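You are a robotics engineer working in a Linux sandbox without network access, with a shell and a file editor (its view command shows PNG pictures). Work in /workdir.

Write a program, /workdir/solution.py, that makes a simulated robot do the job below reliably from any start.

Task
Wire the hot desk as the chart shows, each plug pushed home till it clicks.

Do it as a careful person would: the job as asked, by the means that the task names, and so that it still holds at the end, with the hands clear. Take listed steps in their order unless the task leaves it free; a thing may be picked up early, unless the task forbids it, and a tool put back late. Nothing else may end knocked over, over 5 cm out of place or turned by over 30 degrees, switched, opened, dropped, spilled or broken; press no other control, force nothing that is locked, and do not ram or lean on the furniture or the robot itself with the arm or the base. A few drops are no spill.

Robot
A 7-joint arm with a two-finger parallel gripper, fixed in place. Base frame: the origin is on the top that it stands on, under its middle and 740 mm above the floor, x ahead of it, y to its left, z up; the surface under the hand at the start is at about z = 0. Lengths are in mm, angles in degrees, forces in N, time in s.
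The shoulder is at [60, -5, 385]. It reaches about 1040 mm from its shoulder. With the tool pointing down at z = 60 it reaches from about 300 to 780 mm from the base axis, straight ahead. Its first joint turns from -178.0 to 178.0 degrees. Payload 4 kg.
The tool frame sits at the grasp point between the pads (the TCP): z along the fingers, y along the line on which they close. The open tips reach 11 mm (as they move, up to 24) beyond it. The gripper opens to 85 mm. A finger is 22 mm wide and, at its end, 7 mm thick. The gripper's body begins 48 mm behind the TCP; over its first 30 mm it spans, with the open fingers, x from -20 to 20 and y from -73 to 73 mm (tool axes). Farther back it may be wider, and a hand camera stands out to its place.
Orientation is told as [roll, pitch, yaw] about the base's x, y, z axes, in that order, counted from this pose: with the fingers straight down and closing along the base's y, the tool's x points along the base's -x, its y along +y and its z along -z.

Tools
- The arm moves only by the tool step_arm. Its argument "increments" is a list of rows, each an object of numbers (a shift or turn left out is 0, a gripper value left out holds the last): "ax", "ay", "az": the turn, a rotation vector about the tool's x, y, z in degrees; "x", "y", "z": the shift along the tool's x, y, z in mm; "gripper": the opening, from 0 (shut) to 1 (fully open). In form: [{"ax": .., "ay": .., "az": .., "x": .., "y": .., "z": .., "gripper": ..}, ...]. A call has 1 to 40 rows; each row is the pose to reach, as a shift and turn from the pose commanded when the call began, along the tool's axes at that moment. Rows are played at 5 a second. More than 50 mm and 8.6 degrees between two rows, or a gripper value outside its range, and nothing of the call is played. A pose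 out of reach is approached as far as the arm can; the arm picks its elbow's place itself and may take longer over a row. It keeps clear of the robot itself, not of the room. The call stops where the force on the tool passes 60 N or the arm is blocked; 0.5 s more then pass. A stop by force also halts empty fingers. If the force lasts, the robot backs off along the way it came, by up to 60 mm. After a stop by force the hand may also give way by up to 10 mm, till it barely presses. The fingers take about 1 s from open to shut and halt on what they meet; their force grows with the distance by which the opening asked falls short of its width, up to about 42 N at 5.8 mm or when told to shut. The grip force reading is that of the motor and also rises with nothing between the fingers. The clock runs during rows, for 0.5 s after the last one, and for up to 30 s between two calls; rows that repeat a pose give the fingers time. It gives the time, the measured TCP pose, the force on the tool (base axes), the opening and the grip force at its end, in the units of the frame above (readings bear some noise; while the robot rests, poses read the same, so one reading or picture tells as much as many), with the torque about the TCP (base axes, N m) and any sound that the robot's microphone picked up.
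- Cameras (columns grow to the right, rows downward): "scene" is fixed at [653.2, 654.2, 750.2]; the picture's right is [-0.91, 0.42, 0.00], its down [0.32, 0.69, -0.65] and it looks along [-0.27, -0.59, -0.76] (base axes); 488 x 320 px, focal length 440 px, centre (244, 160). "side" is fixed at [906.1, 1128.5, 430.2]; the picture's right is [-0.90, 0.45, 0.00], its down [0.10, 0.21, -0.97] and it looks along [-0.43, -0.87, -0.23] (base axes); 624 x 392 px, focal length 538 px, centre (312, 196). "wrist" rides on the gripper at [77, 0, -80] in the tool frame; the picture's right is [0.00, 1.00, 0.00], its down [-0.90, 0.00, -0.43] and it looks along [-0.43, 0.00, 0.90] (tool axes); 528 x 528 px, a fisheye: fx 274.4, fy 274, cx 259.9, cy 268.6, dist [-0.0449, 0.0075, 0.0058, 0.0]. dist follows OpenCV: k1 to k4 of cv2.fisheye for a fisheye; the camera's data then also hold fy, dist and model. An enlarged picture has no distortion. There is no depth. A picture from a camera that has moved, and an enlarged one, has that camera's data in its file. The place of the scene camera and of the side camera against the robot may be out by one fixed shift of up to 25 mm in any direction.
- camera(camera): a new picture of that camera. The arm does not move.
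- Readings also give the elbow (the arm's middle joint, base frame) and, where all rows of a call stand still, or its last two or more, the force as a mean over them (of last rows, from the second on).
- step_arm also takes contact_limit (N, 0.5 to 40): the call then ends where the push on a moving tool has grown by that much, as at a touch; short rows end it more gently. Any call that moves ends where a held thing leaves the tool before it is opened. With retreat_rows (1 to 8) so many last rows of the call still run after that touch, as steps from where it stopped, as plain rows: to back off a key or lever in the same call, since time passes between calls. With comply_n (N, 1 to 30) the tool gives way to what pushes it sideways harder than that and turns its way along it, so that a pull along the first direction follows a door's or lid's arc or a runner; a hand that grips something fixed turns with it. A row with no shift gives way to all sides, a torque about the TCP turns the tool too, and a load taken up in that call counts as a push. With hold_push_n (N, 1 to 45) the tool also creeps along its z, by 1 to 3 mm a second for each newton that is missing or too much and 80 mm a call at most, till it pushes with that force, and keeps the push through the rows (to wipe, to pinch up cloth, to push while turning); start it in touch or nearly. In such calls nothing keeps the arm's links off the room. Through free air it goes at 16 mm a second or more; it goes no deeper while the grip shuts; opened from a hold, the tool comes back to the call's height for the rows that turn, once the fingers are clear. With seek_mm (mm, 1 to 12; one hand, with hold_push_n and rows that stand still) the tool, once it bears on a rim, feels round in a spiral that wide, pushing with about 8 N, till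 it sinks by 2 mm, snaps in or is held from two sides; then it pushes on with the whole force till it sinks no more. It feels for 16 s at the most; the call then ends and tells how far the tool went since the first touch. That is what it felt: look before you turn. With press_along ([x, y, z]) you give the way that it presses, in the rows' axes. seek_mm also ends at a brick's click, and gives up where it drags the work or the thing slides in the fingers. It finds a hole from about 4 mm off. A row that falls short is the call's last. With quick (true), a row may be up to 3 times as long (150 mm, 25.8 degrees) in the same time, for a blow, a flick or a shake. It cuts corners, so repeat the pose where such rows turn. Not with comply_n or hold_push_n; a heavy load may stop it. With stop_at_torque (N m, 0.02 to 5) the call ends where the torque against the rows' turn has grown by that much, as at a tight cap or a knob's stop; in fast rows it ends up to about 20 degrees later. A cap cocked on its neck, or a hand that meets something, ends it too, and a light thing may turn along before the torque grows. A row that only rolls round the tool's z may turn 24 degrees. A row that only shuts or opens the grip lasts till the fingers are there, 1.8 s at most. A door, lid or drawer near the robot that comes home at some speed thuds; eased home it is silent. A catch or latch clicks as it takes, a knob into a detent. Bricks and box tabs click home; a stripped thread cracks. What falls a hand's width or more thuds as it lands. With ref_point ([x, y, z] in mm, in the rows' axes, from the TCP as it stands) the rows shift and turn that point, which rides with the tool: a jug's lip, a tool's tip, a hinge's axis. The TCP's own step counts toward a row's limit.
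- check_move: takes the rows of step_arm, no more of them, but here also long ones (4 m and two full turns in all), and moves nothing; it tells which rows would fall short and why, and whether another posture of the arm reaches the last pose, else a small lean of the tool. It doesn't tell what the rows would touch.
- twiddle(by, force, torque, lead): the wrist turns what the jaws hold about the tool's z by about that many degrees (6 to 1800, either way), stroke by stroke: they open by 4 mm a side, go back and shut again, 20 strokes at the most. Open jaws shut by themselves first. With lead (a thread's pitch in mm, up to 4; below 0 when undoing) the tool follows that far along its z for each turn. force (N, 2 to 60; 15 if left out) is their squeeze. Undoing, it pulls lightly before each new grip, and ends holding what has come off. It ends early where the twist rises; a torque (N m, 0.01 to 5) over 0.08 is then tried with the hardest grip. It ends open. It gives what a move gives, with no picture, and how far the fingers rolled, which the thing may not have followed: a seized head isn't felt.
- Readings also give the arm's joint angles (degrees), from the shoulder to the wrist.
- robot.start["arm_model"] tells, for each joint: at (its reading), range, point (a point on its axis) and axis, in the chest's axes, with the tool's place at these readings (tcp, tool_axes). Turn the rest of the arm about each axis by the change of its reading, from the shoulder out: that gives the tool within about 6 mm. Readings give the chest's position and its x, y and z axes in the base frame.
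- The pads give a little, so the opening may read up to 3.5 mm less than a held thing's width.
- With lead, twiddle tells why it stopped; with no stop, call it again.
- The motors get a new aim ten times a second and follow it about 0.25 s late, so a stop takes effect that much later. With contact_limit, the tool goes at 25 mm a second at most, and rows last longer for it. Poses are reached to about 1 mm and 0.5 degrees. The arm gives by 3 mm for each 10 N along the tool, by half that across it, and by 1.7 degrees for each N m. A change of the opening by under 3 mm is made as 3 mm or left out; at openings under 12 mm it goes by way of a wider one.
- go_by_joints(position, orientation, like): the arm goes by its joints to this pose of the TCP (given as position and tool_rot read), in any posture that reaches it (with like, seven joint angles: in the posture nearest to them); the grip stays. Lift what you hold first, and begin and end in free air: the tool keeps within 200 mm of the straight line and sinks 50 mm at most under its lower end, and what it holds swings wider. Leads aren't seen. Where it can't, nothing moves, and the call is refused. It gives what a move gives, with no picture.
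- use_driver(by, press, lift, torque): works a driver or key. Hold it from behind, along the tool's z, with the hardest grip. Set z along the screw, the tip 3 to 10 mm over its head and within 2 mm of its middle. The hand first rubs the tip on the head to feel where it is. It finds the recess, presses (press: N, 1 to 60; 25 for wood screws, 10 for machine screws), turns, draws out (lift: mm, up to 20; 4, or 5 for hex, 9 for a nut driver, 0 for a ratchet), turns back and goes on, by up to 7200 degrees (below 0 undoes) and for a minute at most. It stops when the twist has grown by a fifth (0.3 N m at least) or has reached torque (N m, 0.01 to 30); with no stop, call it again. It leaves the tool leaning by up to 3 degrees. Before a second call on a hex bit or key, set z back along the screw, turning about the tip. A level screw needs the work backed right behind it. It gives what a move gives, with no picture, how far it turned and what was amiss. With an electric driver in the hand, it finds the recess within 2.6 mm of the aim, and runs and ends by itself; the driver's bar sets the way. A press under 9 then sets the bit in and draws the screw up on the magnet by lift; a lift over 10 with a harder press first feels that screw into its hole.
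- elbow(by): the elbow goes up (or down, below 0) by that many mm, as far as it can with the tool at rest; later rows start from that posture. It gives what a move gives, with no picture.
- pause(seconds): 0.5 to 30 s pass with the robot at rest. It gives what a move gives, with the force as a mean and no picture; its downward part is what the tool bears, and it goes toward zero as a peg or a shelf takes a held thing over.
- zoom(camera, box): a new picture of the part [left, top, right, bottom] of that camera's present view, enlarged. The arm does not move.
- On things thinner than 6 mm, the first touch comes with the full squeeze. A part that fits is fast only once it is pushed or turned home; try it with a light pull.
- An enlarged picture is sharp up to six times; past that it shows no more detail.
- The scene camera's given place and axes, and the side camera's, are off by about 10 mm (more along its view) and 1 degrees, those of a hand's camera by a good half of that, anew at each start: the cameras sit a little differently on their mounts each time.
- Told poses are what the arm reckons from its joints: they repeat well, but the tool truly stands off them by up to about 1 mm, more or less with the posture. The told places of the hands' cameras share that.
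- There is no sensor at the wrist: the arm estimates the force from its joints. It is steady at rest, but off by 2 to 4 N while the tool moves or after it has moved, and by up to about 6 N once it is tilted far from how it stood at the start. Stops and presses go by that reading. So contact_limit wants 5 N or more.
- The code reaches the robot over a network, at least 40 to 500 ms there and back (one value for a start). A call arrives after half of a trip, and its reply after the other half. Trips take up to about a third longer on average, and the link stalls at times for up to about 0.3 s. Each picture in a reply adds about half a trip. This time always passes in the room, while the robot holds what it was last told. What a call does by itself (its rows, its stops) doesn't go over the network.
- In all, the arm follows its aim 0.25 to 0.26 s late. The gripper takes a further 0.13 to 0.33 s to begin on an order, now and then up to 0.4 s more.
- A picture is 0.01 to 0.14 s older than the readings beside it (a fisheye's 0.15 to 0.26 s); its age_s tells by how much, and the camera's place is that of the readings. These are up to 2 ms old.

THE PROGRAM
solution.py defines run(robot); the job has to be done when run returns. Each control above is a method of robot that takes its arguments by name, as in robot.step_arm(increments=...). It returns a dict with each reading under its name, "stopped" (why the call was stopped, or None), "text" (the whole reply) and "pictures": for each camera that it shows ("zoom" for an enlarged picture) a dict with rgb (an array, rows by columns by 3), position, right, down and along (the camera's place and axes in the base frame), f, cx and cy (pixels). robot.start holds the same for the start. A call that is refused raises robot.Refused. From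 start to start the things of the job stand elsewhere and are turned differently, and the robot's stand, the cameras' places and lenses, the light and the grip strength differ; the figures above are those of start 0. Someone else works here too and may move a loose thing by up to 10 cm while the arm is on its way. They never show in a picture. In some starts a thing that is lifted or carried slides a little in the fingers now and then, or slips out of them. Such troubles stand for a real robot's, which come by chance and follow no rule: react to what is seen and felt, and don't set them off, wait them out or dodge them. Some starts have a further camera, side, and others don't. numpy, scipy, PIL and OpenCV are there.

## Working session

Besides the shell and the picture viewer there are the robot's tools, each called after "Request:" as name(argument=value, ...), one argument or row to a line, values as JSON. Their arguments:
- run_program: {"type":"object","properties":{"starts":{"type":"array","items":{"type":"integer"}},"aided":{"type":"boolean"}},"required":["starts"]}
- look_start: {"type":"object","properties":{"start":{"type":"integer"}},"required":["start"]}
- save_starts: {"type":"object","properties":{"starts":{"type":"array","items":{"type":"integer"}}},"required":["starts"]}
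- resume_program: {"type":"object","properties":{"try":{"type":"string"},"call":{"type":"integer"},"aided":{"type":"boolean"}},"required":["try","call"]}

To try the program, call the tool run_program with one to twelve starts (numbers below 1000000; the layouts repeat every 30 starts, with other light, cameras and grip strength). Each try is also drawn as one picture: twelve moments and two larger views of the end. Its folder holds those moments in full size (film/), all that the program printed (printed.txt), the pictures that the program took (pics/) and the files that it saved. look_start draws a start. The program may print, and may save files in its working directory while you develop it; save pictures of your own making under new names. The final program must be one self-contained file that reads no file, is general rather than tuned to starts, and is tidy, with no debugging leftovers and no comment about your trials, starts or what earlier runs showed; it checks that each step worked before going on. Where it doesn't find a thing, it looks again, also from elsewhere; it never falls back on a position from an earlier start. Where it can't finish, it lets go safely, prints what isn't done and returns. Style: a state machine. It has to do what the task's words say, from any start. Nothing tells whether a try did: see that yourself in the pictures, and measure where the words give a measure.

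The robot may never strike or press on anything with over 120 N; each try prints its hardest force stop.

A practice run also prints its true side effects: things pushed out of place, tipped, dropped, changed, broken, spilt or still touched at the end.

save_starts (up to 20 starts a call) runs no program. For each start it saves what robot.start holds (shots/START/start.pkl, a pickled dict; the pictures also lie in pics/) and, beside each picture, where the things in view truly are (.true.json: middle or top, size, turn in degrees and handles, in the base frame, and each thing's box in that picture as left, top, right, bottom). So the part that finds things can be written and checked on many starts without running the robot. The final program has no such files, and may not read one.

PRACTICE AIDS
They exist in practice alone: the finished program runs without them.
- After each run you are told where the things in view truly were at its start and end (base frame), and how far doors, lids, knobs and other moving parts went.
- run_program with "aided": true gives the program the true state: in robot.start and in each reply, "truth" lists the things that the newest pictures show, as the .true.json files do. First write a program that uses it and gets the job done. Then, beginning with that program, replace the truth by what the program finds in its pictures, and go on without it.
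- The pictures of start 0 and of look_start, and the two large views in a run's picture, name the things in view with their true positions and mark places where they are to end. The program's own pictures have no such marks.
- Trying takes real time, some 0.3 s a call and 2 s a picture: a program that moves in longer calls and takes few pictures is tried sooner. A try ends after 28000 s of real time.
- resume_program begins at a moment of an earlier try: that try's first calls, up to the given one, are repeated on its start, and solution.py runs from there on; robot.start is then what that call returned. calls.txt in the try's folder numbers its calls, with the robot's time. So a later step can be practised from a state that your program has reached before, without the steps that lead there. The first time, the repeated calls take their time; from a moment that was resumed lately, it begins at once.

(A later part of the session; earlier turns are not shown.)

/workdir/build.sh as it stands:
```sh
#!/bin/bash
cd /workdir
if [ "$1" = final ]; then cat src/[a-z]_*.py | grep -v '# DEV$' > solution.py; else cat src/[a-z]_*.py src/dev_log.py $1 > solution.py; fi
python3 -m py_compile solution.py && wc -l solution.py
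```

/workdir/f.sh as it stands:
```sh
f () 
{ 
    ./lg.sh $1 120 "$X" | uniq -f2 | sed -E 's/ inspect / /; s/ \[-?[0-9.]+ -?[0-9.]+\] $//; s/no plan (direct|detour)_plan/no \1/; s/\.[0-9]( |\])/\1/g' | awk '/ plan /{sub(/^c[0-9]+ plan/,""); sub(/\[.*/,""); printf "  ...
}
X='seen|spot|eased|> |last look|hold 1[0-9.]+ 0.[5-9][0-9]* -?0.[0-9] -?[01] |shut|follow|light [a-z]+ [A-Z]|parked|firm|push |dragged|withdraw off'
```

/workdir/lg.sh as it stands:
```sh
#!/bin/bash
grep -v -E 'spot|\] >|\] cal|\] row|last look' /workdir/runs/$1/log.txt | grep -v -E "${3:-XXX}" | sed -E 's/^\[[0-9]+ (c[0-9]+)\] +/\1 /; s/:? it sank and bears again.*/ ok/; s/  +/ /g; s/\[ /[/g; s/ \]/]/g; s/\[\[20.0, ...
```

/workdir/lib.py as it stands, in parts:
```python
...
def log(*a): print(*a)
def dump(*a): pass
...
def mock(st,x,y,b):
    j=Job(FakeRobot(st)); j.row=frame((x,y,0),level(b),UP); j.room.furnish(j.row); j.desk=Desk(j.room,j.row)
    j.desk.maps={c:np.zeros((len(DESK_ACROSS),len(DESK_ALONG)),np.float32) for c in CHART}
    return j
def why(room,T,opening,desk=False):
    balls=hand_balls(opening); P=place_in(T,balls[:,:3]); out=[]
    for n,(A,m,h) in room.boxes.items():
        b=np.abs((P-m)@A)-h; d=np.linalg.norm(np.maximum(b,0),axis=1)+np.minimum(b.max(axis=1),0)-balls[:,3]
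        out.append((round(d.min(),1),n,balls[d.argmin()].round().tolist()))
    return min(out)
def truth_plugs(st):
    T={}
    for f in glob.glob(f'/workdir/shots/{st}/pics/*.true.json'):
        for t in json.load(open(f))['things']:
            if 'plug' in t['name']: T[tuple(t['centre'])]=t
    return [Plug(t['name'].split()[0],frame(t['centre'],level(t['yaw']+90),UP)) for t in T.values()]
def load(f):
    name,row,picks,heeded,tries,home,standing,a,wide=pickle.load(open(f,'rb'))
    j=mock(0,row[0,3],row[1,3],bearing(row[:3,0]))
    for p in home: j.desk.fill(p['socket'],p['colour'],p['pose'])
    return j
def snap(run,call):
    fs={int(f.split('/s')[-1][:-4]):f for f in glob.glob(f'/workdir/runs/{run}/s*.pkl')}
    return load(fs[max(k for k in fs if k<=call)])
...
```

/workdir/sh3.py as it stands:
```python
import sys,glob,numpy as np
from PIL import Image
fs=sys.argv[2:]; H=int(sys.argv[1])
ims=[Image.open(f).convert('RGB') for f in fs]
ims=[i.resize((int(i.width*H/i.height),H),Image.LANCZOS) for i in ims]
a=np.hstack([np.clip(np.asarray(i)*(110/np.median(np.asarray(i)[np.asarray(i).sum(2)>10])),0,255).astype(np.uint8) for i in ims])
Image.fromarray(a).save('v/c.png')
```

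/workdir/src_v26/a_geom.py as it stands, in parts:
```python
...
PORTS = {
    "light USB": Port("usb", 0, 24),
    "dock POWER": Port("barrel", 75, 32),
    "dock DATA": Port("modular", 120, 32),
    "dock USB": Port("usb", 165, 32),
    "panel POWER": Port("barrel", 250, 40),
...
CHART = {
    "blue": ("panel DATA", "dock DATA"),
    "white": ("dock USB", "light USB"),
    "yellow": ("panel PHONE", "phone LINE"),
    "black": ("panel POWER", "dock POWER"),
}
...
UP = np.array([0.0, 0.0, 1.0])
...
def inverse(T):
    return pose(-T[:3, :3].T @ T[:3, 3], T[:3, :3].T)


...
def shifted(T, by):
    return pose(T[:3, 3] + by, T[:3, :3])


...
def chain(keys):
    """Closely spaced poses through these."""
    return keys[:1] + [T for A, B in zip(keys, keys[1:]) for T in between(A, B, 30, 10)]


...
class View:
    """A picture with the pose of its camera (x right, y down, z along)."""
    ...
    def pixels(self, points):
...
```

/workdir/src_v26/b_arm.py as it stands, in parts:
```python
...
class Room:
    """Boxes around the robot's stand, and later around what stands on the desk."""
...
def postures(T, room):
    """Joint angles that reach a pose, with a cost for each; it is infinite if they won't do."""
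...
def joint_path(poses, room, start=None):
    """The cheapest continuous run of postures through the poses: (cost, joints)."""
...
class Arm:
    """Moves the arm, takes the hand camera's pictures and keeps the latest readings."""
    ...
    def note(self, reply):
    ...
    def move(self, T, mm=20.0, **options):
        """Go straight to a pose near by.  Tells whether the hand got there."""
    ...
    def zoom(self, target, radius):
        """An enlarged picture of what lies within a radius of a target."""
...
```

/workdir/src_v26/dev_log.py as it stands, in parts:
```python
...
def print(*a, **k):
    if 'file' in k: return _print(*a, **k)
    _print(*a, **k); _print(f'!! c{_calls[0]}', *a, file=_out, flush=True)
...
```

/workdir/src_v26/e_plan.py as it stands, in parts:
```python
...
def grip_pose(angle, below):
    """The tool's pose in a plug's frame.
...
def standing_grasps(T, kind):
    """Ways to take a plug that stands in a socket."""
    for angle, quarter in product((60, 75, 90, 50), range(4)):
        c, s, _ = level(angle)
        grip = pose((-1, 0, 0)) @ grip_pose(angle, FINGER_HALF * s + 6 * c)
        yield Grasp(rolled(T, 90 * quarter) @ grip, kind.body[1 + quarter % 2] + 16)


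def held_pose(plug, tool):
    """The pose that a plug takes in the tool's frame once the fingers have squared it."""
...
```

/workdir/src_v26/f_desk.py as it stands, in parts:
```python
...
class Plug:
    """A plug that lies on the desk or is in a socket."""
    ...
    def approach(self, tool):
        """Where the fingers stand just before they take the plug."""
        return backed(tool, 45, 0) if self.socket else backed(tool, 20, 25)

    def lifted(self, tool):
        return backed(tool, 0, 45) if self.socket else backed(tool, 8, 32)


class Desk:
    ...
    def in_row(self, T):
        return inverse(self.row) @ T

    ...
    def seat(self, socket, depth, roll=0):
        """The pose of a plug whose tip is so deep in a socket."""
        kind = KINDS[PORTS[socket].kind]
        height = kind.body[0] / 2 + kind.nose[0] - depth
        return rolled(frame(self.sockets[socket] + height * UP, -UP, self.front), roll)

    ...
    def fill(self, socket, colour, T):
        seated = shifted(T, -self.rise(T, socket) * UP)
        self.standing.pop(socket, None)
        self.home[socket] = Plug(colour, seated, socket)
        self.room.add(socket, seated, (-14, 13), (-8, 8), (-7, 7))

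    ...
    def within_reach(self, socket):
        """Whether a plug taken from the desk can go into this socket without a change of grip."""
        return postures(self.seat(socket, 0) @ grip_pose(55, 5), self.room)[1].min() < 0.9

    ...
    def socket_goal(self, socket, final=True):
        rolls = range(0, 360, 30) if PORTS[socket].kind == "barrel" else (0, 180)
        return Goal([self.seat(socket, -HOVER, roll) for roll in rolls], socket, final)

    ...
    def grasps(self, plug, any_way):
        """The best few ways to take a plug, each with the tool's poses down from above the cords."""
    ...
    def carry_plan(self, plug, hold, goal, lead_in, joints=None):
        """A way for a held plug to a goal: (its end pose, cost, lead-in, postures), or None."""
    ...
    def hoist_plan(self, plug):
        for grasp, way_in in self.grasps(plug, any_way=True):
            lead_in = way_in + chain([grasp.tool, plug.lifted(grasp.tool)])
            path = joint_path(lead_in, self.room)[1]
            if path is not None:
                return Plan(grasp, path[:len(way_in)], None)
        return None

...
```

View /workdir/v/c.png

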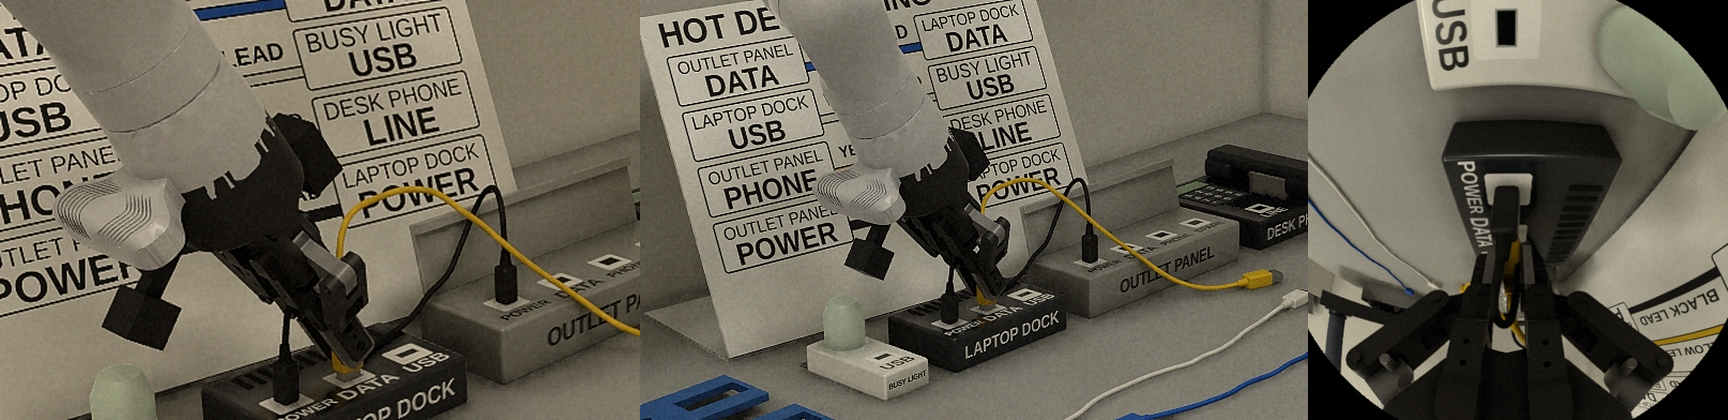

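```bash
cd /workdir; cat t27.py; cat > t34.py <<'E'
from lib import *
import re
rows={}
for f in sorted(glob.glob('runs/0[23]*/log.txt')):
    m=re.search(r'drift.* row \[ *([-\d.]+) +([-\d.]+) +[-\d.]+ *\] ([-\d.]+)',open(f).read())
    if m: rows[int(f.split('start')[1].split('/')[0])%30]=tuple(map(float,m.groups()))
pickle.dump(rows,open('rows.pkl','wb'))
for st,(x,y,b) in sorted(rows.items()):
    j=mock(st,x,y,b); d=j.desk
    P=truth_plugs(st); o=sorted(CHART,key=lambda c:-np.mean([d.in_row(p.pose)[1,3] for p in P if p.colour==c] or [0]))
    print(st,round(x),round(y),round(b),[s for s in PORTS if not d.within_reach(s)],o,[round(np.mean([d.in_row(p.pose)[1,3] for p in P if p.colour==c] or [0])) for c in o])
E
python3 t34.py
```

```text
from lib import *
import re
for r in sorted(glob.glob('runs/034_*'))+sorted(glob.glob('runs/028_*')):
    f=sorted(glob.glob(f'{r}/s*.pkl'),key=lambda s:int(s.split('/s')[-1][:-4]))[0]
    row=pickle.load(open(f,'rb'))[1]; j=mock(0,row[0,3],row[1,3],bearing(row[:3,0])); d=j.desk
    for l in open(f'{r}/log.txt'):
        m=re.search(r'spot (\w+) \[\s*(-?\d+)\.\s+(-?\d+)\.\s*\] (-?\d+)',l)
        if m: d.loose.append(Plug(m[1],j.row@pose((int(m[2]),int(m[3]),7),turn([0,0,int(m[4])]))))
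        if '> choose' in l: break
    for c in CHART:
        P=[d.in_row(p.pose) for p in d.lying(c)]
        if len(P)==2:
            pts=np.array([T[:2,3]-[DESK_ALONG[0],DESK_ACROSS[0]] for T in P]).astype(int)
            cv2.line(d.maps[c],tuple(pts[0]),tuple(pts[1]),1.0,5)
    print(r[-3:],int(r[-3:])%30,[(p.colour[:3],*d.in_row(p.pose)[:2,3].round().astype(int).tolist(),round(float(d.difficulty(p)),1),d.goals(p)[0].socket) for p in sorted(d.loose,key=d.difficulty)[:3]])
0 706 233 -135 ['panel SPARE', 'phone LINE'] ['black', 'yellow', 'white', 'blue'] [-73, -104, -202, -214]
1 285 385 0 ['phone LINE'] ['black', 'yellow', 'white', 'blue'] [-73, -82, -118, -168]
2 672 269 -135 ['panel SPARE', 'phone LINE'] ['black', 'yellow', 'blue', 'white'] [-74, -93, -210, -216]
3 707 234 -135 ['panel SPARE', 'phone LINE'] ['black', 'yellow', 'blue', 'white'] [-90, -101, -183, -243]
4 285 385 0 ['phone LINE'] ['black', 'white', 'yellow', 'blue'] [-96, -121, -148, -235]
5 285 384 0 ['phone LINE'] ['black', 'yellow', 'white', 'blue'] [-58, -143, -167, -274]
6 672 199 -135 ['panel PHONE', 'panel SPARE', 'phone LINE'] ['black', 'yellow', 'white', 'blue'] [-68, -91, -182, -253]
7 286 385 0 ['phone LINE'] ['black', 'yellow', 'white', 'blue'] [-90, -129, -213, -272]
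8 707 162 -135 ['panel SPARE', 'phone LINE'] ['black', 'yellow', 'white', 'blue'] [-68, -118, -148, -272]
9 672 269 -135 ['panel SPARE', 'phone LINE'] ['black', 'yellow', 'white', 'blue'] [-72, -128, -148, -178]
10 742 199 -135 ['phone LINE'] ['black', 'yellow', 'white', 'blue'] [-68, -81, -142, -261]
11 707 234 -135 ['panel SPARE', 'phone LINE'] ['black', 'yellow', 'blue', 'white'] [-70, -124, -140, -219]
12 635 165 -135 ['panel DATA', 'panel PHONE', 'panel SPARE', 'phone LINE'] ['black', 'yellow', 'white', 'blue'] [-76, -113, -160, -228]
13 743 198 -135 ['phone LINE'] ['yellow', 'black', 'white', 'blue'] [-95, -119, -130, -164]
14 285 385 0 ['phone LINE'] ['black', 'yellow', 'white', 'blue'] [-85, -129, -215, -251]
15 285 385 0 ['phone LINE'] ['black', 'yellow', 'white', 'blue'] [-114, -159, -168, -260]
16 672 197 -135 ['panel PHONE', 'panel SPARE', 'phone LINE'] ['black', 'yellow', 'white', 'blue'] [-61, -129, -151, -268]
17 285 385 0 ['phone LINE'] ['black', 'white', 'yellow', 'blue'] [-70, -150, -187, -261]
18 672 268 -135 ['panel SPARE', 'phone LINE'] ['black', 'yellow', 'blue', 'white'] [-61, -91, -207, -218]
19 286 385 0 ['phone LINE'] ['black', 'yellow', 'white', 'blue'] [-101, -169, -179, -261]
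20 285 385 0 ['phone LINE'] ['black', 'yellow', 'white', 'blue'] [-83, -121, -225, -298]
21 285 385 0 ['phone LINE'] ['yellow', 'black', 'white', 'blue'] [-91, -93, -118, -176]
22 672 269 -135 ['panel SPARE', 'phone LINE'] ['black', 'yellow', 'white', 'blue'] [-89, -98, -161, -216]
23 743 198 -135 ['phone LINE'] ['blue', 'black', 'yellow', 'white'] [-91, -108, -114, -162]
24 285 385 0 ['phone LINE'] ['black', 'yellow', 'white', 'blue'] [-111, -128, -142, -237]
25 285 384 0 ['phone LINE'] ['black', 'yellow', 'blue', 'white'] [-90, -166, -206, -221]
26 672 268 -135 ['panel SPARE', 'phone LINE'] ['black', 'yellow', 'white', 'blue'] [-112, -127, -159, -204]
27 672 199 -135 ['panel PHONE', 'panel SPARE', 'phone LINE'] ['black', 'blue', 'white', 'yellow'] [-67, -150, -161, -170]
28 285 384 0 ['phone LINE'] ['yellow', 'black', 'blue', 'white'] [-89, -112, -191, -209]
29 672 268 -135 ['panel SPARE', 'phone LINE'] ['black', 'yellow', 'white', 'blue'] [-81, -115, -173, -245]
```

```bash
cd /workdir; cat > t35.py <<'E'
from lib import *
rows=pickle.load(open('rows.pkl','rb'))
for st,park,goals in ((12,'dock DATA',('panel DATA','panel PHONE','phone LINE')),(6,'panel DATA',('panel PHONE','phone LINE')),(0,'panel PHONE',('phone LINE',)),(10,'panel SPARE',('phone LINE',)),(1,'panel SPARE',('phone LINE',))):
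    j=mock(st,*rows[st]); d=j.desk
    for s in ('dock POWER','panel POWER'): d.fill(s,'black',d.seat(s,11))
    p=Plug('yellow',d.seat(park,7),park)
    for g in goals:
        goal=d.socket_goal(g); out=[]
        for grasp,way_in in d.grasps(p,False):
            lead_in=way_in+chain([grasp.tool,p.lifted(grasp.tool)])
            hold=held_pose(p.pose,grasp.tool)
            way=d.carry_plan(p,hold,goal,lead_in)
            z=-d.in_row(grasp.tool)[:3,2]
            if way:
                e=-d.in_row(way[0]@inverse(hold))[:3,2]
                out.append(f"{z[:2].round(1)}>{e[:2].round(1)}:{way[1]:.0f}")
        print(st,park,g,*out)
    print([ (s,round(float(postures(d.seat(s, 0) @ grip_pose(55, 5), d.room)[1].min()),2)) for s in ('panel DATA','panel PHONE','panel SPARE')])
E
python3 t35.py; . ./f.sh; f 037_start222 | head -40; f 028_start162 | head -40
```

```text
12 dock DATA panel DATA [-0.5 -0. ]>[-0.5 -0. ]:3 [0.5 0. ]>[-0.5 -0. ]:10 [-0.  -0.3]>[-0.  -0.3]:6 [-0.3 -0. ]>[-0.3 -0. ]:3 [0.3 0. ]>[-0.3 -0. ]:6 [-0. -0.]>[-0. -0.]:3 [-0. -0.]>[-0. -0.]:3 [-0.  0.]>[ 0. -0.]:5 [0. 0.]>[-0. -0.]:4 [-0.6 -0. ]>[-0.6 -0. ]:7 [0.6 0. ]>[-0.6 -0. ]:11
12 dock DATA panel PHONE [-0.5 -0. ]>[-0.5 -0. ]:4 [0.5 0. ]>[-0.5 -0. ]:11 [-0.3 -0. ]>[-0.3 -0. ]:3 [0.3 0. ]>[-0.3 -0. ]:6 [-0. -0.]>[-0. -0.]:5 [-0. -0.]>[-0. -0.]:5 [-0.  0.]>[ 0. -0.]:7 [0. 0.]>[-0. -0.]:8 [-0.6 -0. ]>[-0.6 -0. ]:7 [0.6 0. ]>[-0.6 -0. ]:11
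12 dock DATA phone LINE [-0.5 -0. ]>[-0.5 -0. ]:5 [0.5 0. ]>[0.5 0. ]:8 [-0.3 -0. ]>[-0.3 -0. ]:5 [0.3 0. ]>[-0.3 -0. ]:10 [-0. -0.]>[-0. -0.]:8 [-0. -0.]>[-0. -0.]:7 [-0.  0.]>[ 0. -0.]:8 [0. 0.]>[-0. -0.]:8 [-0.6 -0. ]>[-0.6 -0. ]:9 [0.6 0. ]>[-0.6 -0. ]:12
[('panel DATA', inf), ('panel PHONE', inf), ('panel SPARE', inf)]
6 panel DATA panel PHONE [-0.5 -0. ]>[-0.5 -0. ]:2 [0.5 0. ]>[-0.5 -0. ]:11 [-0.  -0.3]>[-0.  -0.3]:4 [-0.3 -0. ]>[-0.3 -0. ]:2 [0.3 0. ]>[-0.3 -0. ]:8 [ 0. -0.]>[ 0. -0.]:3 [-0. -0.]>[-0. -0.]:3 [-0.  0.]>[ 0. -0.]:5 [0. 0.]>[-0. -0.]:4
6 panel DATA phone LINE [-0.5 -0. ]>[-0.5 -0. ]:4 [0.5 0. ]>[-0.5 -0. ]:11 [-0.3 -0. ]>[-0.3 -0. ]:3 [0.3 0. ]>[-0.3 -0. ]:13 [ 0. -0.]>[ 0. -0.]:6 [-0. -0.]>[-0. -0.]:5 [-0.  0.]>[ 0. -0.]:7 [0. 0.]>[-0. -0.]:7
[('panel DATA', 0.12), ('panel PHONE', inf), ('panel SPARE', inf)]
0 panel PHONE phone LINE [-0.5 -0. ]>[-0.5 -0. ]:3 [0.5 0. ]>[-0.5 -0. ]:11 [-0.3 -0. ]>[-0.3 -0. ]:4 [0.3 0. ]>[-0.3 -0. ]:11 [-0. -0.]>[-0. -0.]:4 [-0. -0.]>[-0. -0.]:4 [-0.  0.]>[ 0. -0.]:6 [0. 0.]>[-0. -0.]:6
[('panel DATA', 0.0), ('panel PHONE', 0.14), ('panel SPARE', inf)]
10 panel SPARE phone LINE [-0.5 -0. ]>[-0.5 -0. ]:3 [0.5 0. ]>[-0.5 -0. ]:11 [-0.3 -0. ]>[-0.3 -0. ]:3 [0.3 0. ]>[-0.3 -0. ]:10 [-0. -0.]>[-0. -0.]:4 [-0. -0.]>[-0. -0.]:4 [-0.  0.]>[-0. -0.]:5 [0. 0.]>[-0. -0.]:7 [0.6 0. ]>[-0.6 -0. ]:11
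[('panel DATA', 0.0), ('panel PHONE', 0.0), ('panel SPARE', 0.73)]
1 panel SPARE phone LINE [-0.5 -0. ]>[-0.5 -0. ]:2
[('panel DATA', 0.0), ('panel PHONE', 0.0), ('panel SPARE', 0.0)]

c58 drift [1 -0 0] looks 7 n 43 9 miss 0 0 row [636 162 0] -134.9
c76 black 0 [539 -70 5] 2 -> ('panel POWER', True) 
c131 black 0 [57 -84 5] -174 -> ('dock POWER', True) 
c184 yellow 0 [127 -113 6] 180 -> ('dock DATA', False) 
c219 yellow dock DATA 1 [119 0 49] -73 -> ('panel PHONE', True) 
c255 no direct yellow [392 -86.] -22
c269 yellow 0 [392 -86 6] -22 -> (None, False) 
c309 yellow 0 [449 -204 6] -54 -> ('dock DATA', False) 
c346 yellow dock DATA 1 [120 0 49] -176 -> ('phone LINE', True) 
c394 white 0 [-32 -176 4] -176 -> ('light USB', True) 
c449 white 0 [259 -107 4] -37 -> ('dock USB', True) 
c464 hold 15 0 1 -1 
c473 hold 15 0 1 -1 
c490 no direct blue [458 -240.] -8
c502 blue 0 [456 -239 6] -3 -> (None, False) 
c538 blue 0 [441 -189 6] -1 -> ('dock DATA', False) 
c574 blue dock DATA 1 [120 -0 49] 119 -> ('panel DATA', True) 
!! c589 take: the blue plug has slipped out
c609 no direct blue [-104 -54.] -98
c609 no detour blue [-104 -54.] -98
c619 blue 0 [22 -222 6] -77 -> ('dock DATA', False) 
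c653 blue dock DATA 0 [119 0 49] 5 -> ('panel DATA', True) 
c705 no direct blue [-102 -54.] -90
c705 no detour blue [-102 -54.] -90
c711 blue panel DATA 0 [299 0 52] -35 -> HOIST 
c726 heard pop step_arm
!! c726 take: the blue plug does not come up
!! c742 The blue plug has come loose from panel DATA.
c765 no direct blue [-104 -54.] -98
c765 no detour blue [-104 -54.] -98 ->c765 no plan hoist_plan blue  ->c765 no plan hoist_plan blue  ->c765 no plan hoist_plan blue 
!! c765 choose: no plug can be taken to its socket
c782 no direct blue [-104 -54.] -98
c782 no detour blue [-104 -54.] -98 ->c782 no plan hoist_plan blue  ->c782 no plan hoist_plan blue 
!! c782 choose: no plug can be taken to its socket
c799 no direct blue [-104 -54.] -98
c799 no detour blue [-104 -54.] -98 ->c799 no plan hoist_plan blue  ->c799 no plan hoist_plan blue 
!! c799 choose: no plug can be taken to its socket
c816 no direct blue [-104 -54.] -98
c816 no detour blue [-104 -54.] -98 ->c816 no plan hoist_plan blue  ->c816 no plan hoist_plan blue  ->c816 no plan hoist_plan blue 

c47 drift [0 -0 0] looks 7 n 41 9 miss 0 0 row [636 161 0] -135.1
c64 yellow 0 [127 -114 6] -180 -> ('dock DATA', False) 
c102 yellow dock DATA 1 [119 0 49] -82 -> ('panel PHONE', True) 
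c152 yellow 0 [400 -104 6] 12 [1 0] [[13.0, 20], [20.0, 20]] -> ('dock DATA', False) 
c191 yellow dock DATA 0 [119 -0 50] 65 -> ('phone LINE', True) 
c216 hold 13 0 -1 0 
c226 heard pop, pop go_by_joints
!! c231 The yellow plug has come loose from panel PHONE.
!! c236 The yellow plug has come loose from phone LINE.
c243 no direct blue [458 -240.] 0
c254 yellow 0 [263 -201 7] 12 [-0 88] [[20.0, 17], [20.0, 20]] -> ('dock DATA', False) 
c295 yellow dock DATA 0 [120 -0 49] 130 -> ('panel PHONE', True) 
c342 yellow 0 [240 -244 6] -130 [-0 -0] [[20.0, 5], [20.0, 20]] -> ('dock DATA', False) 
c380 yellow dock DATA 0 [120 -0 49] 160 -> ('phone LINE', True) 
c395 hold 12 0 -0 0 
!! c395 take: the yellow plug has shifted far in the fingers
c429 yellow 0 [164 -104 11] -33 [-11 -69] [[13.0, 20], [7.0, 20]] -> ('dock DATA', False) 
c474 yellow dock DATA 1 [120 -0 49] 161 -> ('phone LINE', True) 
c513 no direct blue [458 -240.] -8
c525 blue 0 [457 -238 6] -3 -> (None, False) 
c560 blue 0 [440 -191 6] 0 -> ('dock DATA', False) 
c595 blue dock DATA 1 [119 -0 49] 75 -> ('panel DATA', True) 
c610 hold 13 0 -1 0 
c645 blue 0 [56 -202 6] -150 -> ('dock DATA', True) 
c700 black 0 [539 -70 6.] 2 -> ('panel POWER', True) 
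c757 black 0 [57 -80 6] -177 -> ('dock POWER', True) 
c808 white 0 [369 -144 5] 4 -> ('dock USB', True) 
c858 white 0 [-37 -186 5] -107 -> ('light USB', True) 
!! c913 All plugs are home.
```

```bash
cd /workdir; grep -E 'c3(8[4-9]|9[0-9])\]' runs/039_start252/log.txt | cut -c1-250; sed -n 380,395p runs/039_start252/calls.txt
```

```text
[59 c384]   light phone LINE -0.1 [-0.4  0.5]
[59 c385]   firm -0.0
[59 c386]   seek 7.6 [1.56 1.45]  it sank and bears again, or is held from two sides; the commanded pose is now the measured one
[59 c386] > push_home
[59 c390] > release
[59 c390]   eased [-0.76 -0.32  6.45] 12.7
[59 c391]   eased, open [-0.42 -0.11  0.76] 12.4
[59 c392]   withdraw off [  2.26   4.35 -18.02] stopped in row 3: the force on the tool changed by as much as was asked; the commanded pose now lies on the row's line, as far along as the tool got [-0.3  2.6 -6.4]
[59 c392]   withdraw stopped stopped in row 3: the force on the tool changed by as much as was asked; the commanded pose now lies on the row's line, as far along as the tool got [-0.3  2.6 -6.4]
[59 c392] > survey
[59 c393]    heard pop go_by_joints
380 708.7 s step_arm
381 709.8 s pause
382 709.9 s zoom
383 711.9 s step_arm
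384 714.1 s step_arm
385 716.3 s step_arm
386 720.8 s step_arm
387 723.0 s step_arm
388 725.1 s step_arm
389 727.3 s step_arm
390 729.5 s step_arm
391 732.1 s step_arm
392 734.9 s step_arm
393 737.0 s go_by_joints
394 739.0 s go_by_joints
395 740.0 s go_by_joints
```

Request:
resume_program(
  try="039_start252",
  call=392,
)

```text
start 252: the program ran to its end; ended at 732 s after 5 calls; force stops 0; side effects: none; picture: runs/041_start252/film.png
truly, at the start (base frame, mm): blue lead middle [293.0, 143.0, 3.0]; blue plug middle [443.0, 279.0, 7.0], turned -48.0 degrees; blue plug middle [143.0, 7.0, 7.0], turned 132.0 degrees; white lead middle [403.0, 158.0, 2.0]; white plug middle [534.0, 310.0, 5.0], turned -41.0 degrees; white plug middle [273.0, 5.0, 5.0], turned 139.0 degrees; yellow lead middle [324.0, 10.0, 3.0]; yellow plug middle [467.0, 154.0, 7.0], turned -45.0 degrees; yellow plug middle [181.0, -133.0, 7.0], turned 135.0 degrees; black lead middle [343.0, -23.0, 3.0]; black plug middle [480.0, 122.0, 6.0], turned -43.0 degrees; black plug middle [205.0, -169.0, 6.0], turned 137.0 degrees
truly, at the end (base frame, mm): blue lead middle [293.0, 143.0, 3.0]; blue plug middle [443.0, 279.0, 7.0], turned -48.0 degrees; blue plug middle [143.0, 7.0, 7.0], turned 132.0 degrees; white lead middle [403.0, 158.0, 2.0]; white plug middle [534.0, 310.0, 5.0], turned -41.0 degrees; white plug middle [273.0, 5.0, 5.0], turned 140.0 degrees; yellow lead middle [289.0, -150.0, 69.0]; yellow plug middle [388.0, -85.0, 52.0], turned 46.0 degrees; yellow plug middle [281.0, -193.0, 42.0], turned -135.0 degrees; black lead middle [459.0, 27.0, 47.0]; black plug middle [351.0, 84.0, 8.0], turned -44.0 degrees; black plug middle [460.0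, -14.0, 53.0], turned 45.0 degrees; wiring chart middle [651.0, -83.0, 140.0], turned -142.0 degrees
```

Request:
resume_program(
  try="039_start245",
  call=1177,
)

```text
start 245: the program ran to its end; ended at 2437 s after 5 calls; force stops 0; side effects: none; picture: runs/042_start245/film.png
truly, at the start (base frame, mm): blue lead middle [560.0, 111.0, 3.0]; blue plug middle [358.0, 102.0, 7.0], turned 92.0 degrees; blue plug middle [762.0, 119.0, 7.0], turned -88.0 degrees; white lead middle [501.0, 218.0, 2.0]; white plug middle [301.0, 228.0, 5.0], turned 87.0 degrees; white plug middle [701.0, 207.0, 5.0], turned -93.0 degrees; yellow lead middle [704.0, 242.0, 3.0]; yellow plug middle [503.0, 263.0, 7.0], turned 84.0 degrees; yellow plug middle [905.0, 220.0, 7.0], turned -96.0 degrees; black lead middle [683.0, 318.0, 3.0]; black plug middle [482.0, 326.0, 6.0], turned 88.0 degrees; black plug middle [883.0, 310.0, 6.0], turned -92.0 degrees
truly, at the end (base frame, mm): blue lead middle [526.0, 444.0, 114.0]; blue plug middle [405.0, 385.0, 44.0], turned 180.0 degrees; blue plug middle [594.0, 398.0, 56.0], turned 160.0 degrees; white lead middle [416.0, 352.0, 46.0]; white plug middle [285.0, 385.0, 38.0], turned 179.0 degrees; white plug middle [543.0, 218.0, 7.0], turned -145.0 degrees; yellow lead middle [571.0, 305.0, 12.0]; yellow plug middle [611.0, 214.0, 8.0], turned -40.0 degrees; yellow plug middle [550.0, 263.0, 8.0], turned 25.0 degrees; black lead middle [599.0, 314.0, 33.0]; black plug middle [563.0, 185.0, 6.0], turned -19.0 degrees; black plug middle [617.0, 340.0, 6.0], turned -127.0 degrees; wiring chart middle [509.0, 587.0, 140.0], turned -5.0 degrees
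```

```bash
cd /workdir; python3 sh3.py 420 $(ls runs/041_start252/pics/*zoom*.png | tail -2) $(ls runs/041_start252/pics/*wrist*.png | tail -1)
```

```text
(no output)
```

View /workdir/v/c.png

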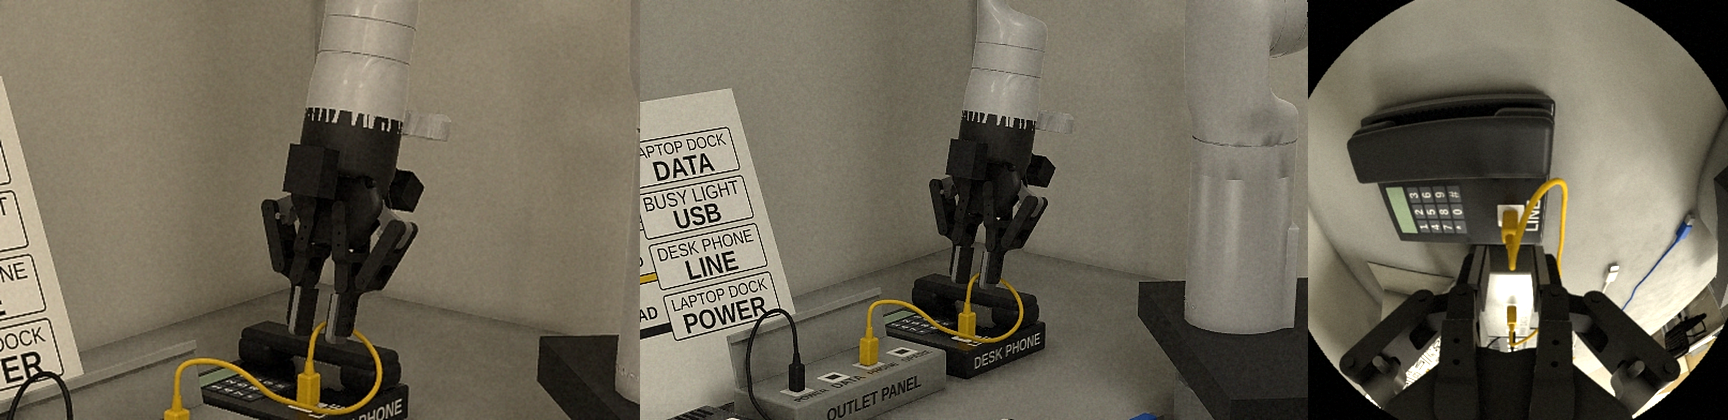

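```bash
cd /workdir; cat > t36.py <<'E'
from lib import *
j=snap('039_start245',1730); d=j.desk
for s,p in d.home.items(): print(s,p.colour,d.in_row(p.pose)[:3,3],d.in_row(p.pose)[:3,2])
p=d.home['panel POWER']
for g in standing_grasps(p.pose,p.kind):
    b=p.approach(g.tool)
    print((-d.in_row(g.tool)[:3,2]).round(1),why(d.room,g.tool,g.opening),why(d.room,b,g.opening)[:2],postures(g.tool,d.room)[1].min().round(1))
print(len(d.grasps(p,True)))
E
python3 t36.py;  grep -E 'c16(5[4-9])\]' runs/039_start245/log.txt | cut -c1-250
```

```text
phone LINE yellow [502.   0.  43.] [-0.  1.  0.]
panel PHONE yellow [350.   0.  53.] [-0.  1.  0.]
light USB white [ 0.  0. 37.] [-0. -1.  0.]
dock USB white [165.   0.  45.] [-0. -1.  0.]
dock DATA blue [120.   0.  45.] [-0. -1.  0.]
panel POWER black [250.04   1.17  53.  ] [-1. -0.  0.]
panel DATA blue [300.   0.  53.] [-0. -1.  0.]
[-0.5  0.1  0.9] (np.float64(0.7), 'top of the lid', [13.0, 44.0, -19.0, 0.0]) (np.float64(16.0), 'top of the lid') 0.0
[0.  0.6 0.8] (np.float64(-52.5), 'chart 3', [0.0, 0.0, -265.0, 47.0]) (np.float64(-55.6), 'chart 2') inf
[0.5 0.1 0.9] (np.float64(-2.9), 'top of the lid', [13.0, -47.0, -25.0, 0.0]) (np.float64(15.8), 'top of the lid') inf
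[ 0.  -0.4  0.9] (np.float64(3.5), 'panel', [11.0, -21.0, 24.0, 0.0]) (np.float64(27.3), 'panel POWER') 0.0
[-0.3  0.1  1. ] (np.float64(0.2), 'top of the lid', [13.0, 44.0, -19.0, 0.0]) (np.float64(17.0), 'top of the lid') 0.0
[0.  0.3 0.9] (np.float64(-16.3), 'chart 1', [90.0, 15.0, -77.0, 0.0]) (np.float64(-29.5), 'chart 2') 0.0
[0.3 0.1 1. ] (np.float64(0.1), 'top of the lid', [13.0, -44.0, -19.0, 0.0]) (np.float64(16.9), 'top of the lid') 0.0
[ 0.  -0.2  1. ] (np.float64(3.8), 'panel', [11.0, -21.0, 24.0, 0.0]) (np.float64(25.1), 'panel POWER') 0.0
[0.  0.1 1. ] (np.float64(-0.0), 'top of the lid', [-13.0, 44.0, -19.0, 0.0]) (np.float64(17.2), 'top of the lid') 0.0
[0.  0.1 1. ] (np.float64(2.0), 'panel', [11.0, 21.0, 24.0, 0.0]) (np.float64(7.0), 'chart 2') 0.0
[0.  0.1 1. ] (np.float64(-0.0), 'top of the lid', [13.0, -44.0, -19.0, 0.0]) (np.float64(17.2), 'top of the lid') 0.0
[0.  0.1 1. ] (np.float64(2.0), 'panel', [-11.0, -21.0, 24.0, 0.0]) (np.float64(23.3), 'panel POWER') 0.0
[-0.6  0.1  0.8] (np.float64(1.2), 'panel', [11.0, 21.0, 24.0, 0.0]) (np.float64(16.6), 'top of the lid') 0.0
[0.  0.7 0.7] (np.float64(-83.3), 'chart 3', [0.0, 0.0, -265.0, 47.0]) (np.float64(-79.8), 'chart 3') inf
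[0.6 0.1 0.8] (np.float64(-4.4), 'top of the lid', [13.0, -50.0, -32.0, 0.0]) (np.float64(15.4), 'panel DATA') inf
[ 0.  -0.6  0.8] (np.float64(3.4), 'panel', [11.0, -21.0, 24.0, 0.0]) (np.float64(27.9), 'panel POWER') 0.0
5
[315 c1654]   spot blue [ 274. -172.] -105 0.01
[315 c1654]   astray black
[315 c1654] > choose
[315 c1654] > inspect
[317 c1658]   inspect black panel POWER 0.87 [250.04   1.17  50.18] -92 [-84.98   5.02] [[20.0, 20.0], [20.0, 20.0]]
[317 c1658] > recover
[317 c1659] > survey
```

```bash
cd /workdir; cat >> t36.py <<'E'
print(d.hoist_plan(p) is not None)
for grasp,way_in in d.grasps(p,True):
    lead_in = way_in + chain([grasp.tool, p.lifted(grasp.tool)])
    print((-d.in_row(grasp.tool)[:3,2]).round(1), (d.in_row(grasp.tool)[:3,0]).round(1),joint_path(lead_in,d.room)[0],joint_path(way_in+[grasp.tool],d.room)[0])
E
python3 t36.py | tail -6; grep -n "def chain" -A12 src/a_geom.py
```

```text
True
[ 0.  -0.4  0.9] [ 0.  -0.9 -0.4] 0.4026303876149937 0.30969855804528107
[ 0.  -0.2  1. ] [ 0.  -1.  -0.2] 0.3887203552071789 0.30800372025012973
[0.  0.1 1. ] [-0.   1.  -0.1] 0.3003508269792556 0.2319938088705876
[0.  0.1 1. ] [ 0.  -1.   0.1] 0.3003508269792546 0.2319938088705866
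[ 0.  -0.6  0.8] [-0.  -0.8 -0.6] 0.4267298169837767 0.3303806594765612
140:def chain(keys):
141-    """Closely spaced poses through these."""
142-    return keys[:1] + [T for A, B in zip(keys, keys[1:]) for T in between(A, B, 30, 10)]
143-
144-
145-def pose_of(reply):
146-    axes = Rotation.from_euler("xyz", reply["tool_rot"], degrees=True).as_matrix()
147-    return pose(reply["position"], axes @ TOOL_DOWN)
148-
149-
150-class View:
151-    """A picture with the pose of its camera (x right, y down, z along)."""
152-
```

```bash
cd /workdir; . ./f.sh; f 039_start251 | head -70; f 039_start241 | head -70
```

```text
c66 drift [1 -0 0] looks 7 n 40 9 miss 0 0 row [706 234 0] -134.9
c82 black 0 [515 -66 6] 2 [-3 -19] [[20.0, 2], [20.0, 20]] -> ('panel POWER', True) 
c146 black 0 [38 -96 5] -165 -> ('dock POWER', True) 
c188 no direct yellow [606 -58.] 15
c200 yellow 0 [607 -57 5] 15 -> (None, False) 
c236 yellow 0 [563 -110 5] -15 -> ('panel PHONE', False) 
c273 yellow panel PHONE 1 [350 -0 58] 106 -> ('phone LINE', True) 
c284 stopped step_arm stopped in row 2: the held thing left the tool; the commanded pose is now the measured one [0.0, 2
!! c284 take: the yellow plug does not come up
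c297 yellow panel PHONE 0 [350 -0 58] 101
!! c297 inspect: the yellow plug does not show clearly
c308 yellow panel PHONE 0 [350 -0 58] 101
!! c308 inspect: the yellow plug does not show clearly
c319 yellow panel PHONE 0 [350 -0 58] 101
!! c319 inspect: the yellow plug does not show clearly
c337 astray yellow
c346 yellow 0 [192 -206 6] -90 -> HOIST 
c387 yellow 0 [101 -106 8] -164 -> ('panel PHONE', False) 
c430 yellow panel PHONE 1 [350 -0 57] 108 -> ('phone LINE', True) 
c471 no direct yellow [402 -46.] -150
c471 no detour yellow [402 -46.] -150
c478 drag touch yellow 17 [-1 2 0]
c494 no direct yellow [404 -40.] -172
c494 no detour yellow [404 -40.] -172
c503 drag touch yellow 14 [2 0 2]
c527 drag touch yellow 14 [0 1 1.]
c557 drag touch yellow 14 [1 1 1]
c568 no direct yellow [412 -74.] 150
c579 yellow 0 [411 -74 10] 161 [20 -69] [[11.0, 20], [20.0, 20]] -> (None, False) 
c613 no direct yellow [444 -248.] -158
c622 yellow 0 [443 -249 8] -145 -> (None, False) 
c659 yellow phone LINE 1 [501 -0 42] 62 -> HOIST 
c671 heard pop step_arm
c723 no direct yellow [364 -44.] 68
c723 no direct yellow [286 -44.] 68
!! c728 inspect: the yellow plug is no longer there
c744 heard thud, thud go_by_joints
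!! c750 inspect: the yellow plug is no longer there
c779 white 0 [116 -258 4] -165 -> ('light USB', True) 
c812 seek 5.0
c836 white 0 [233 -141 4] -58 [-0 0] [[13.0, 20], [20.0, 20]] -> ('dock USB', True) 
c848 hold 15 0 1 0 
c874 no direct yellow [-112 -288.] 30
c884 yellow 0 [-109 -284 7] 34 -> (None, False) 
c929 yellow 0 [-44 -154 8] -140 -> ('panel PHONE', False) 
c950 hold 13 0 5 0 
c975 yellow panel PHONE 0 [350 -0 57] 127 -> ('phone LINE', True) 
c1019 yellow 0 [414 -157 6] 87 -> (None, False) 
c1051 no direct yellow [238 -120.] 150
c1064 yellow 0 [238 -119 7] 150 [-2 17] [[20.0, 2], [20.0, 20]] -> ('panel PHONE', True) 
c1129 blue 0 [289 -167 6] -51 -> ('panel DATA', True) 
c1183 blue 0 [47 -86 5] -151 -> ('dock DATA', True) 
!! c1233 All plugs are home.
c50 drift [1 -0 0] looks 7 n 40 9 miss 0 0 row [285 384 -0] -0.0
c69 black 0 [98 -62 6] 177 -> ('panel POWER', True) 
c120 black 0 [502 -97 6] -30 -> ('dock POWER', True) 
c166 no direct yellow [628 -46.] 15
c177 yellow 0 [629 -46 6] 11
c188 drag touch yellow 16 [0 0 1]
c210 white 0 [376 -156 5] -11 -> ('dock USB', True) 
c239 seek 4.2
c240 back 3 [-1 4]
!! c250 push_home: the white plug does not click into dock USB
c269 no direct white [144 -116.] 37
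c281 white 0 [-44 -104 5] -157 -> ('light USB', True) 
c334 white 0 [137 -91 5] 11 -> ('dock USB', True) 
c351 hold 10 0 1 -90 
c366 hold 10 0 -2 0 
c370 seek -13.7
c371 back -16 [2 -4]
c376 hold 10 0 0 -2 
c380 seek -15.5
!! c384 insert: the white plug has slipped out
c402 astray white
c407 white light USB 1 [2 -1 38] 158
!! c407 inspect: the white plug cannot be taken as it lies
c424 astray white ->c424 no plan hoist_plan white 
c433 drag touch yellow 17 [1 -0 3]
c452 astray white ->c452 no plan hoist_plan white 
c452 no direct yellow [630 -52.] 7
c463 yellow 0 [630 -52 6] 8 -> (None, False) 
c474 opening 0.0
!! c474 take: the fingers did not close on the yellow plug alone
c492 astray white ->c492 no plan hoist_plan white 
c492 no direct yellow [604 -50.] 7
c492 no detour yellow [604 -50.] 7
c500 drag touch yellow 7 [-0 0 4]
c520 astray white ->c520 no plan hoist_plan white 
c520 no direct yellow [622 -96.] -22
c533 yellow 0 [627 -96 6] -20 -> (None, False) 
c548 hold 14 0 5 0 
c568 astray white ->c568 no plan hoist_plan white 
c580 yellow 0 [164 -129 6] -162 -> HOIST 
c615 astray white ->c615 no plan hoist_plan white 
c627 yellow 0 [108 -190 9] 179 -> ('panel SPARE', False)  ->c658 no plan hoist_plan white 
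c665 yellow panel SPARE 1 [400 0 58] -118 -> ('phone LINE', True) 
c715 astray white ->c715 no plan hoist_plan white 
c715 no direct yellow [566 -188.] -75
c727 yellow 0 [566 -189 7] -79 -> (None, False) 
c745 hold 14 0 1 0 
c766 astray white ->c766 no plan hoist_plan white 
c766 no direct yellow [500 -284.] -90
c774 yellow 0 [500 -285 7] -93 -> (None, False) 
c805 astray white ->c805 no plan hoist_plan white 
c805 no direct yellow [438 -276.] -105
c817 yellow 0 [438 -276 7] -107 -> (None, False) 
c855 astray white ->c855 no plan hoist_plan white 
c863 yellow 0 [371 -251 8] -104 -> ('panel PHONE', True) 
c897 seek 7 [0 -0] ok ->c922 no plan hoist_plan white 
c922 no direct white [106 -44.] 82
c936 white 0 [109 -37 13] 85 [-20 -8] [[6.0, 20], [20.0, 20]]
!! c936 inspect: the white plug does not show clearly ->c953 no plan hoist_plan white 
c961 drag touch white 30 [0 -0 4.] ->c981 no plan hoist_plan white 
c986 drag touch white 19 [0 -3 3] ->c1006 no plan hoist_plan white 
c1006 no direct white [108 -42.] 158
c1006 no detour white [108 -42.] 158
c1014 drag touch white 20 [-0 -1 5.] ->c1034 no plan hoist_plan white 
c1034 no direct white [110 -44.] 158
c1034 no detour white [110 -44.] 158
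c1043 drag touch white 17 [0 0 3] ->c1063 no plan hoist_plan white 
c1071 drag touch white 19 [-0 -2 3]
c1090 astray white ->c1090 no plan hoist_plan white 
```

```bash
cd /workdir; cat > src/dev_x.py <<'E'
def bare_arm(robot):
    arm = Arm.__new__(Arm); arm.robot = robot; arm.sounds = []; arm.trail = []; arm.room = Room(); arm.note(robot.start); return arm
def shot(robot, T):
    p = robot.camera(camera='side')['pictures']['side']
    c = View(p).pixels(T[:3, 3] + 0 * UP); h = 40
    robot.zoom(camera='side', box=[float(c[0] - h * 1.3), float(c[1] - h), float(c[0] + h * 1.3), float(c[1] + h)])
def run(robot):
    arm = bare_arm(robot)
    print(arm.opening, arm.pose, arm.force)
    shot(robot, arm.pose)
    for k in range(3):
        p0 = arm.pose
        arm.move(shifted(arm.pose, 30 * UP), contact_limit=8)
        print(arm.stopped, arm.sounds, arm.opening, (arm.pose - p0)[:3, 3], arm.force)
        if arm.stopped: break
    shot(robot, arm.pose)
E
./build.sh src/dev_x.py
```

```text
2321 solution.py
```

Request:
resume_program(
  try="039_start252",
  call=392,
)

```text
start 252: the program ran to its end; ended at 738 s after 7 calls; force stops 0; side effects: none; picture: runs/043_start252/film.png
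truly, at the start (base frame, mm): blue lead middle [293.0, 143.0, 3.0]; blue plug middle [443.0, 279.0, 7.0], turned -48.0 degrees; blue plug middle [143.0, 7.0, 7.0], turned 132.0 degrees; white lead middle [403.0, 158.0, 2.0]; white plug middle [534.0, 310.0, 5.0], turned -41.0 degrees; white plug middle [273.0, 5.0, 5.0], turned 139.0 degrees; yellow lead middle [324.0, 10.0, 3.0]; yellow plug middle [467.0, 154.0, 7.0], turned -45.0 degrees; yellow plug middle [181.0, -133.0, 7.0], turned 135.0 degrees; black lead middle [343.0, -23.0, 3.0]; black plug middle [480.0, 122.0, 6.0], turned -43.0 degrees; black plug middle [205.0, -169.0, 6.0], turned 137.0 degrees
truly, at the end (base frame, mm): blue lead middle [293.0, 143.0, 3.0]; blue plug middle [443.0, 279.0, 7.0], turned -48.0 degrees; blue plug middle [143.0, 7.0, 7.0], turned 132.0 degrees; white lead middle [403.0, 158.0, 2.0]; white plug middle [534.0, 310.0, 5.0], turned -41.0 degrees; white plug middle [273.0, 5.0, 5.0], turned 140.0 degrees; yellow lead middle [289.0, -150.0, 69.0]; yellow plug middle [388.0, -85.0, 52.0], turned 46.0 degrees; yellow plug middle [281.0, -193.0, 42.0], turned -135.0 degrees; black lead middle [459.0, 27.0, 47.0]; black plug middle [351.0, 84.0, 8.0], turned -44.0 degrees; black plug middle [460.0, -14.0, 53.0], turned 45.0 degrees; wiring chart middle [651.0, -83.0, 140.0], turned -142.0 degrees
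26.9 [[  -0.68   -0.71    0.17  270.4 ]
 [  -0.69    0.7     0.17 -202.9 ]
 [  -0.24    0.     -0.97  105.9 ]
 [   0.      0.      0.      1.  ]] [-0.7 -0.3 -0.7]
None [] 26.9 [ 0.2 -0.3 30.3] [-2.   1.  -0.1]
None [] 26.9 [ 0.3 -0.1 29.4] [-2.5  0.8 -1.4]
None [] 26.9 [-0.5 -0.5 30.1] [-1.1 -0.5 -1.9]
```

```bash
cd /workdir; cat runs/0[23]*/log.txt | grep -c 'withdraw stopped'; cat runs/0[23]*/log.txt | grep -c '> release'; grep -A3 'withdraw stopped' runs/03*/log.txt | grep -v -E 'spot|> ' | cut -c1-60,170-260 | head -30; grep 'c407\]' runs/039_start241/log.txt;  cat > t36.py <<'E'
from lib import *
import glob
fs={int(f.split('/s')[-1][:-4]):f for f in glob.glob(f'/workdir/runs/039_start241/s*.pkl')}
f=fs[max(k for k in fs if k<=450)]
j=load(f); d=j.desk
p=d.home['light USB']; p.pose=[q for q in pickle.load(open(f,'rb'))[5] if q['socket']=='light USB'][0]['pose']
print(d.in_row(p.pose))
for g in standing_grasps(p.pose,p.kind):
    b=p.approach(g.tool)
    print((-d.in_row(g.tool)[:3,2]).round(1),why(d.room,g.tool,g.opening),why(d.room,b,g.opening)[:2],postures(g.tool,d.room)[1].min().round(1))
print(len(d.grasps(p,True)))
E
python3 t36.py | sed 's/np.float64//g'
```

```text
45
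1021
runs/037_start236/log.txt:[45 c236]   withdraw stopped stoppline, as far along as the tool got [ 1.9  1.7 -0.2]
--
runs/039_start247/log.txt:[50 c380]   withdraw stopped stoppline, as far along as the tool got [-1.1 -1.7 -0.9]
--
runs/039_start252/log.txt:[59 c392]   withdraw stopped stoppline, as far along as the tool got [-0.3  2.6 -6.4]
runs/039_start252/log.txt-[59 c393]    heard pop go_by_joint
[68 c407]   inspect white light USB 1.0 [ 2.61 -1.06 38.24] 158 [-79.68  -9.42] [[20.0, 20.0], [20.0, 20.0]]
[68 c407] > recover
[[-0.17  0.99  0.03  2.61]
 [ 0.07  0.04 -1.   -1.06]
 [-0.98 -0.16 -0.07 38.13]
 [ 0.    0.    0.    1.  ]]
[ 0.2 -0.6  0.8] ((0.0), 'light', [11.0, -23.0, 24.0, 0.0]) ((28.9), 'light USB') 0.0
[-0.3 -0.1  0.9] ((1.4), "light's dome 135", [-7.0, 27.0, 16.0, 0.0]) ((9.3), 'tall things beside') 0.0
[0.1 0.4 0.9] ((-41.8), 'chart 1', [102.0, 15.0, -102.0, 0.0]) ((-42.3), 'chart 2') 0.0
[ 0.6 -0.   0.8] ((1.5), "light's dome 135", [7.0, -27.0, 16.0, 0.0]) ((17.3), "light's dome 90") 0.0
[ 0.2 -0.3  0.9] ((-0.2), 'light', [11.0, -23.0, 24.0, 0.0]) ((26.7), 'light USB') 0.0
[-0.1 -0.1  1. ] ((1.4), "light's dome 90", [7.0, 27.0, 16.0, 0.0]) ((14.1), "light's dome 135") 0.0
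[0.2 0.2 1. ] ((-13.2), 'chart 1', [102.0, 15.0, -102.0, 0.0]) ((-7.5), 'chart 2') 0.0
[ 0.4 -0.1  0.9] ((1.3), 'light', [11.0, 20.0, 24.0, 0.0]) ((14.2), "light's dome 135") 0.0
[ 0.2 -0.1  1. ] ((-0.3), 'light', [11.0, -23.0, 24.0, 0.0]) ((21.3), "light's dome 45") 0.0
[ 0.2 -0.1  1. ] ((1.0), 'light', [-11.0, -20.0, 24.0, 0.0]) ((12.9), "light's dome 90") 0.0
[ 0.2 -0.1  1. ] ((-0.3), 'light', [-11.0, 23.0, 24.0, 0.0]) ((21.3), "light's dome 45") 0.0
[ 0.2 -0.1  1. ] ((1.0), 'light', [11.0, 20.0, 24.0, 0.0]) ((12.9), "light's dome 90") 0.0
[ 0.1 -0.7  0.7] ((0.2), 'light', [11.0, -23.0, 24.0, 0.0]) ((29.4), 'light USB') 0.0
[-0.5 -0.1  0.9] ((1.4), "light's dome 90", [7.0, 27.0, 16.0, 0.0]) ((8.4), 'tall things beside') 0.0
[0.1 0.6 0.8] ((-66.6), 'chart 3', [0.0, 0.0, -265.0, 47.0]) ((-69.9), 'chart 2') 0.4
[ 0.8 -0.   0.6] ((0.1), 'dock', [90.0, 15.0, -77.0, 0.0]) ((20.3), "light's dome 135") 0.0
0
```

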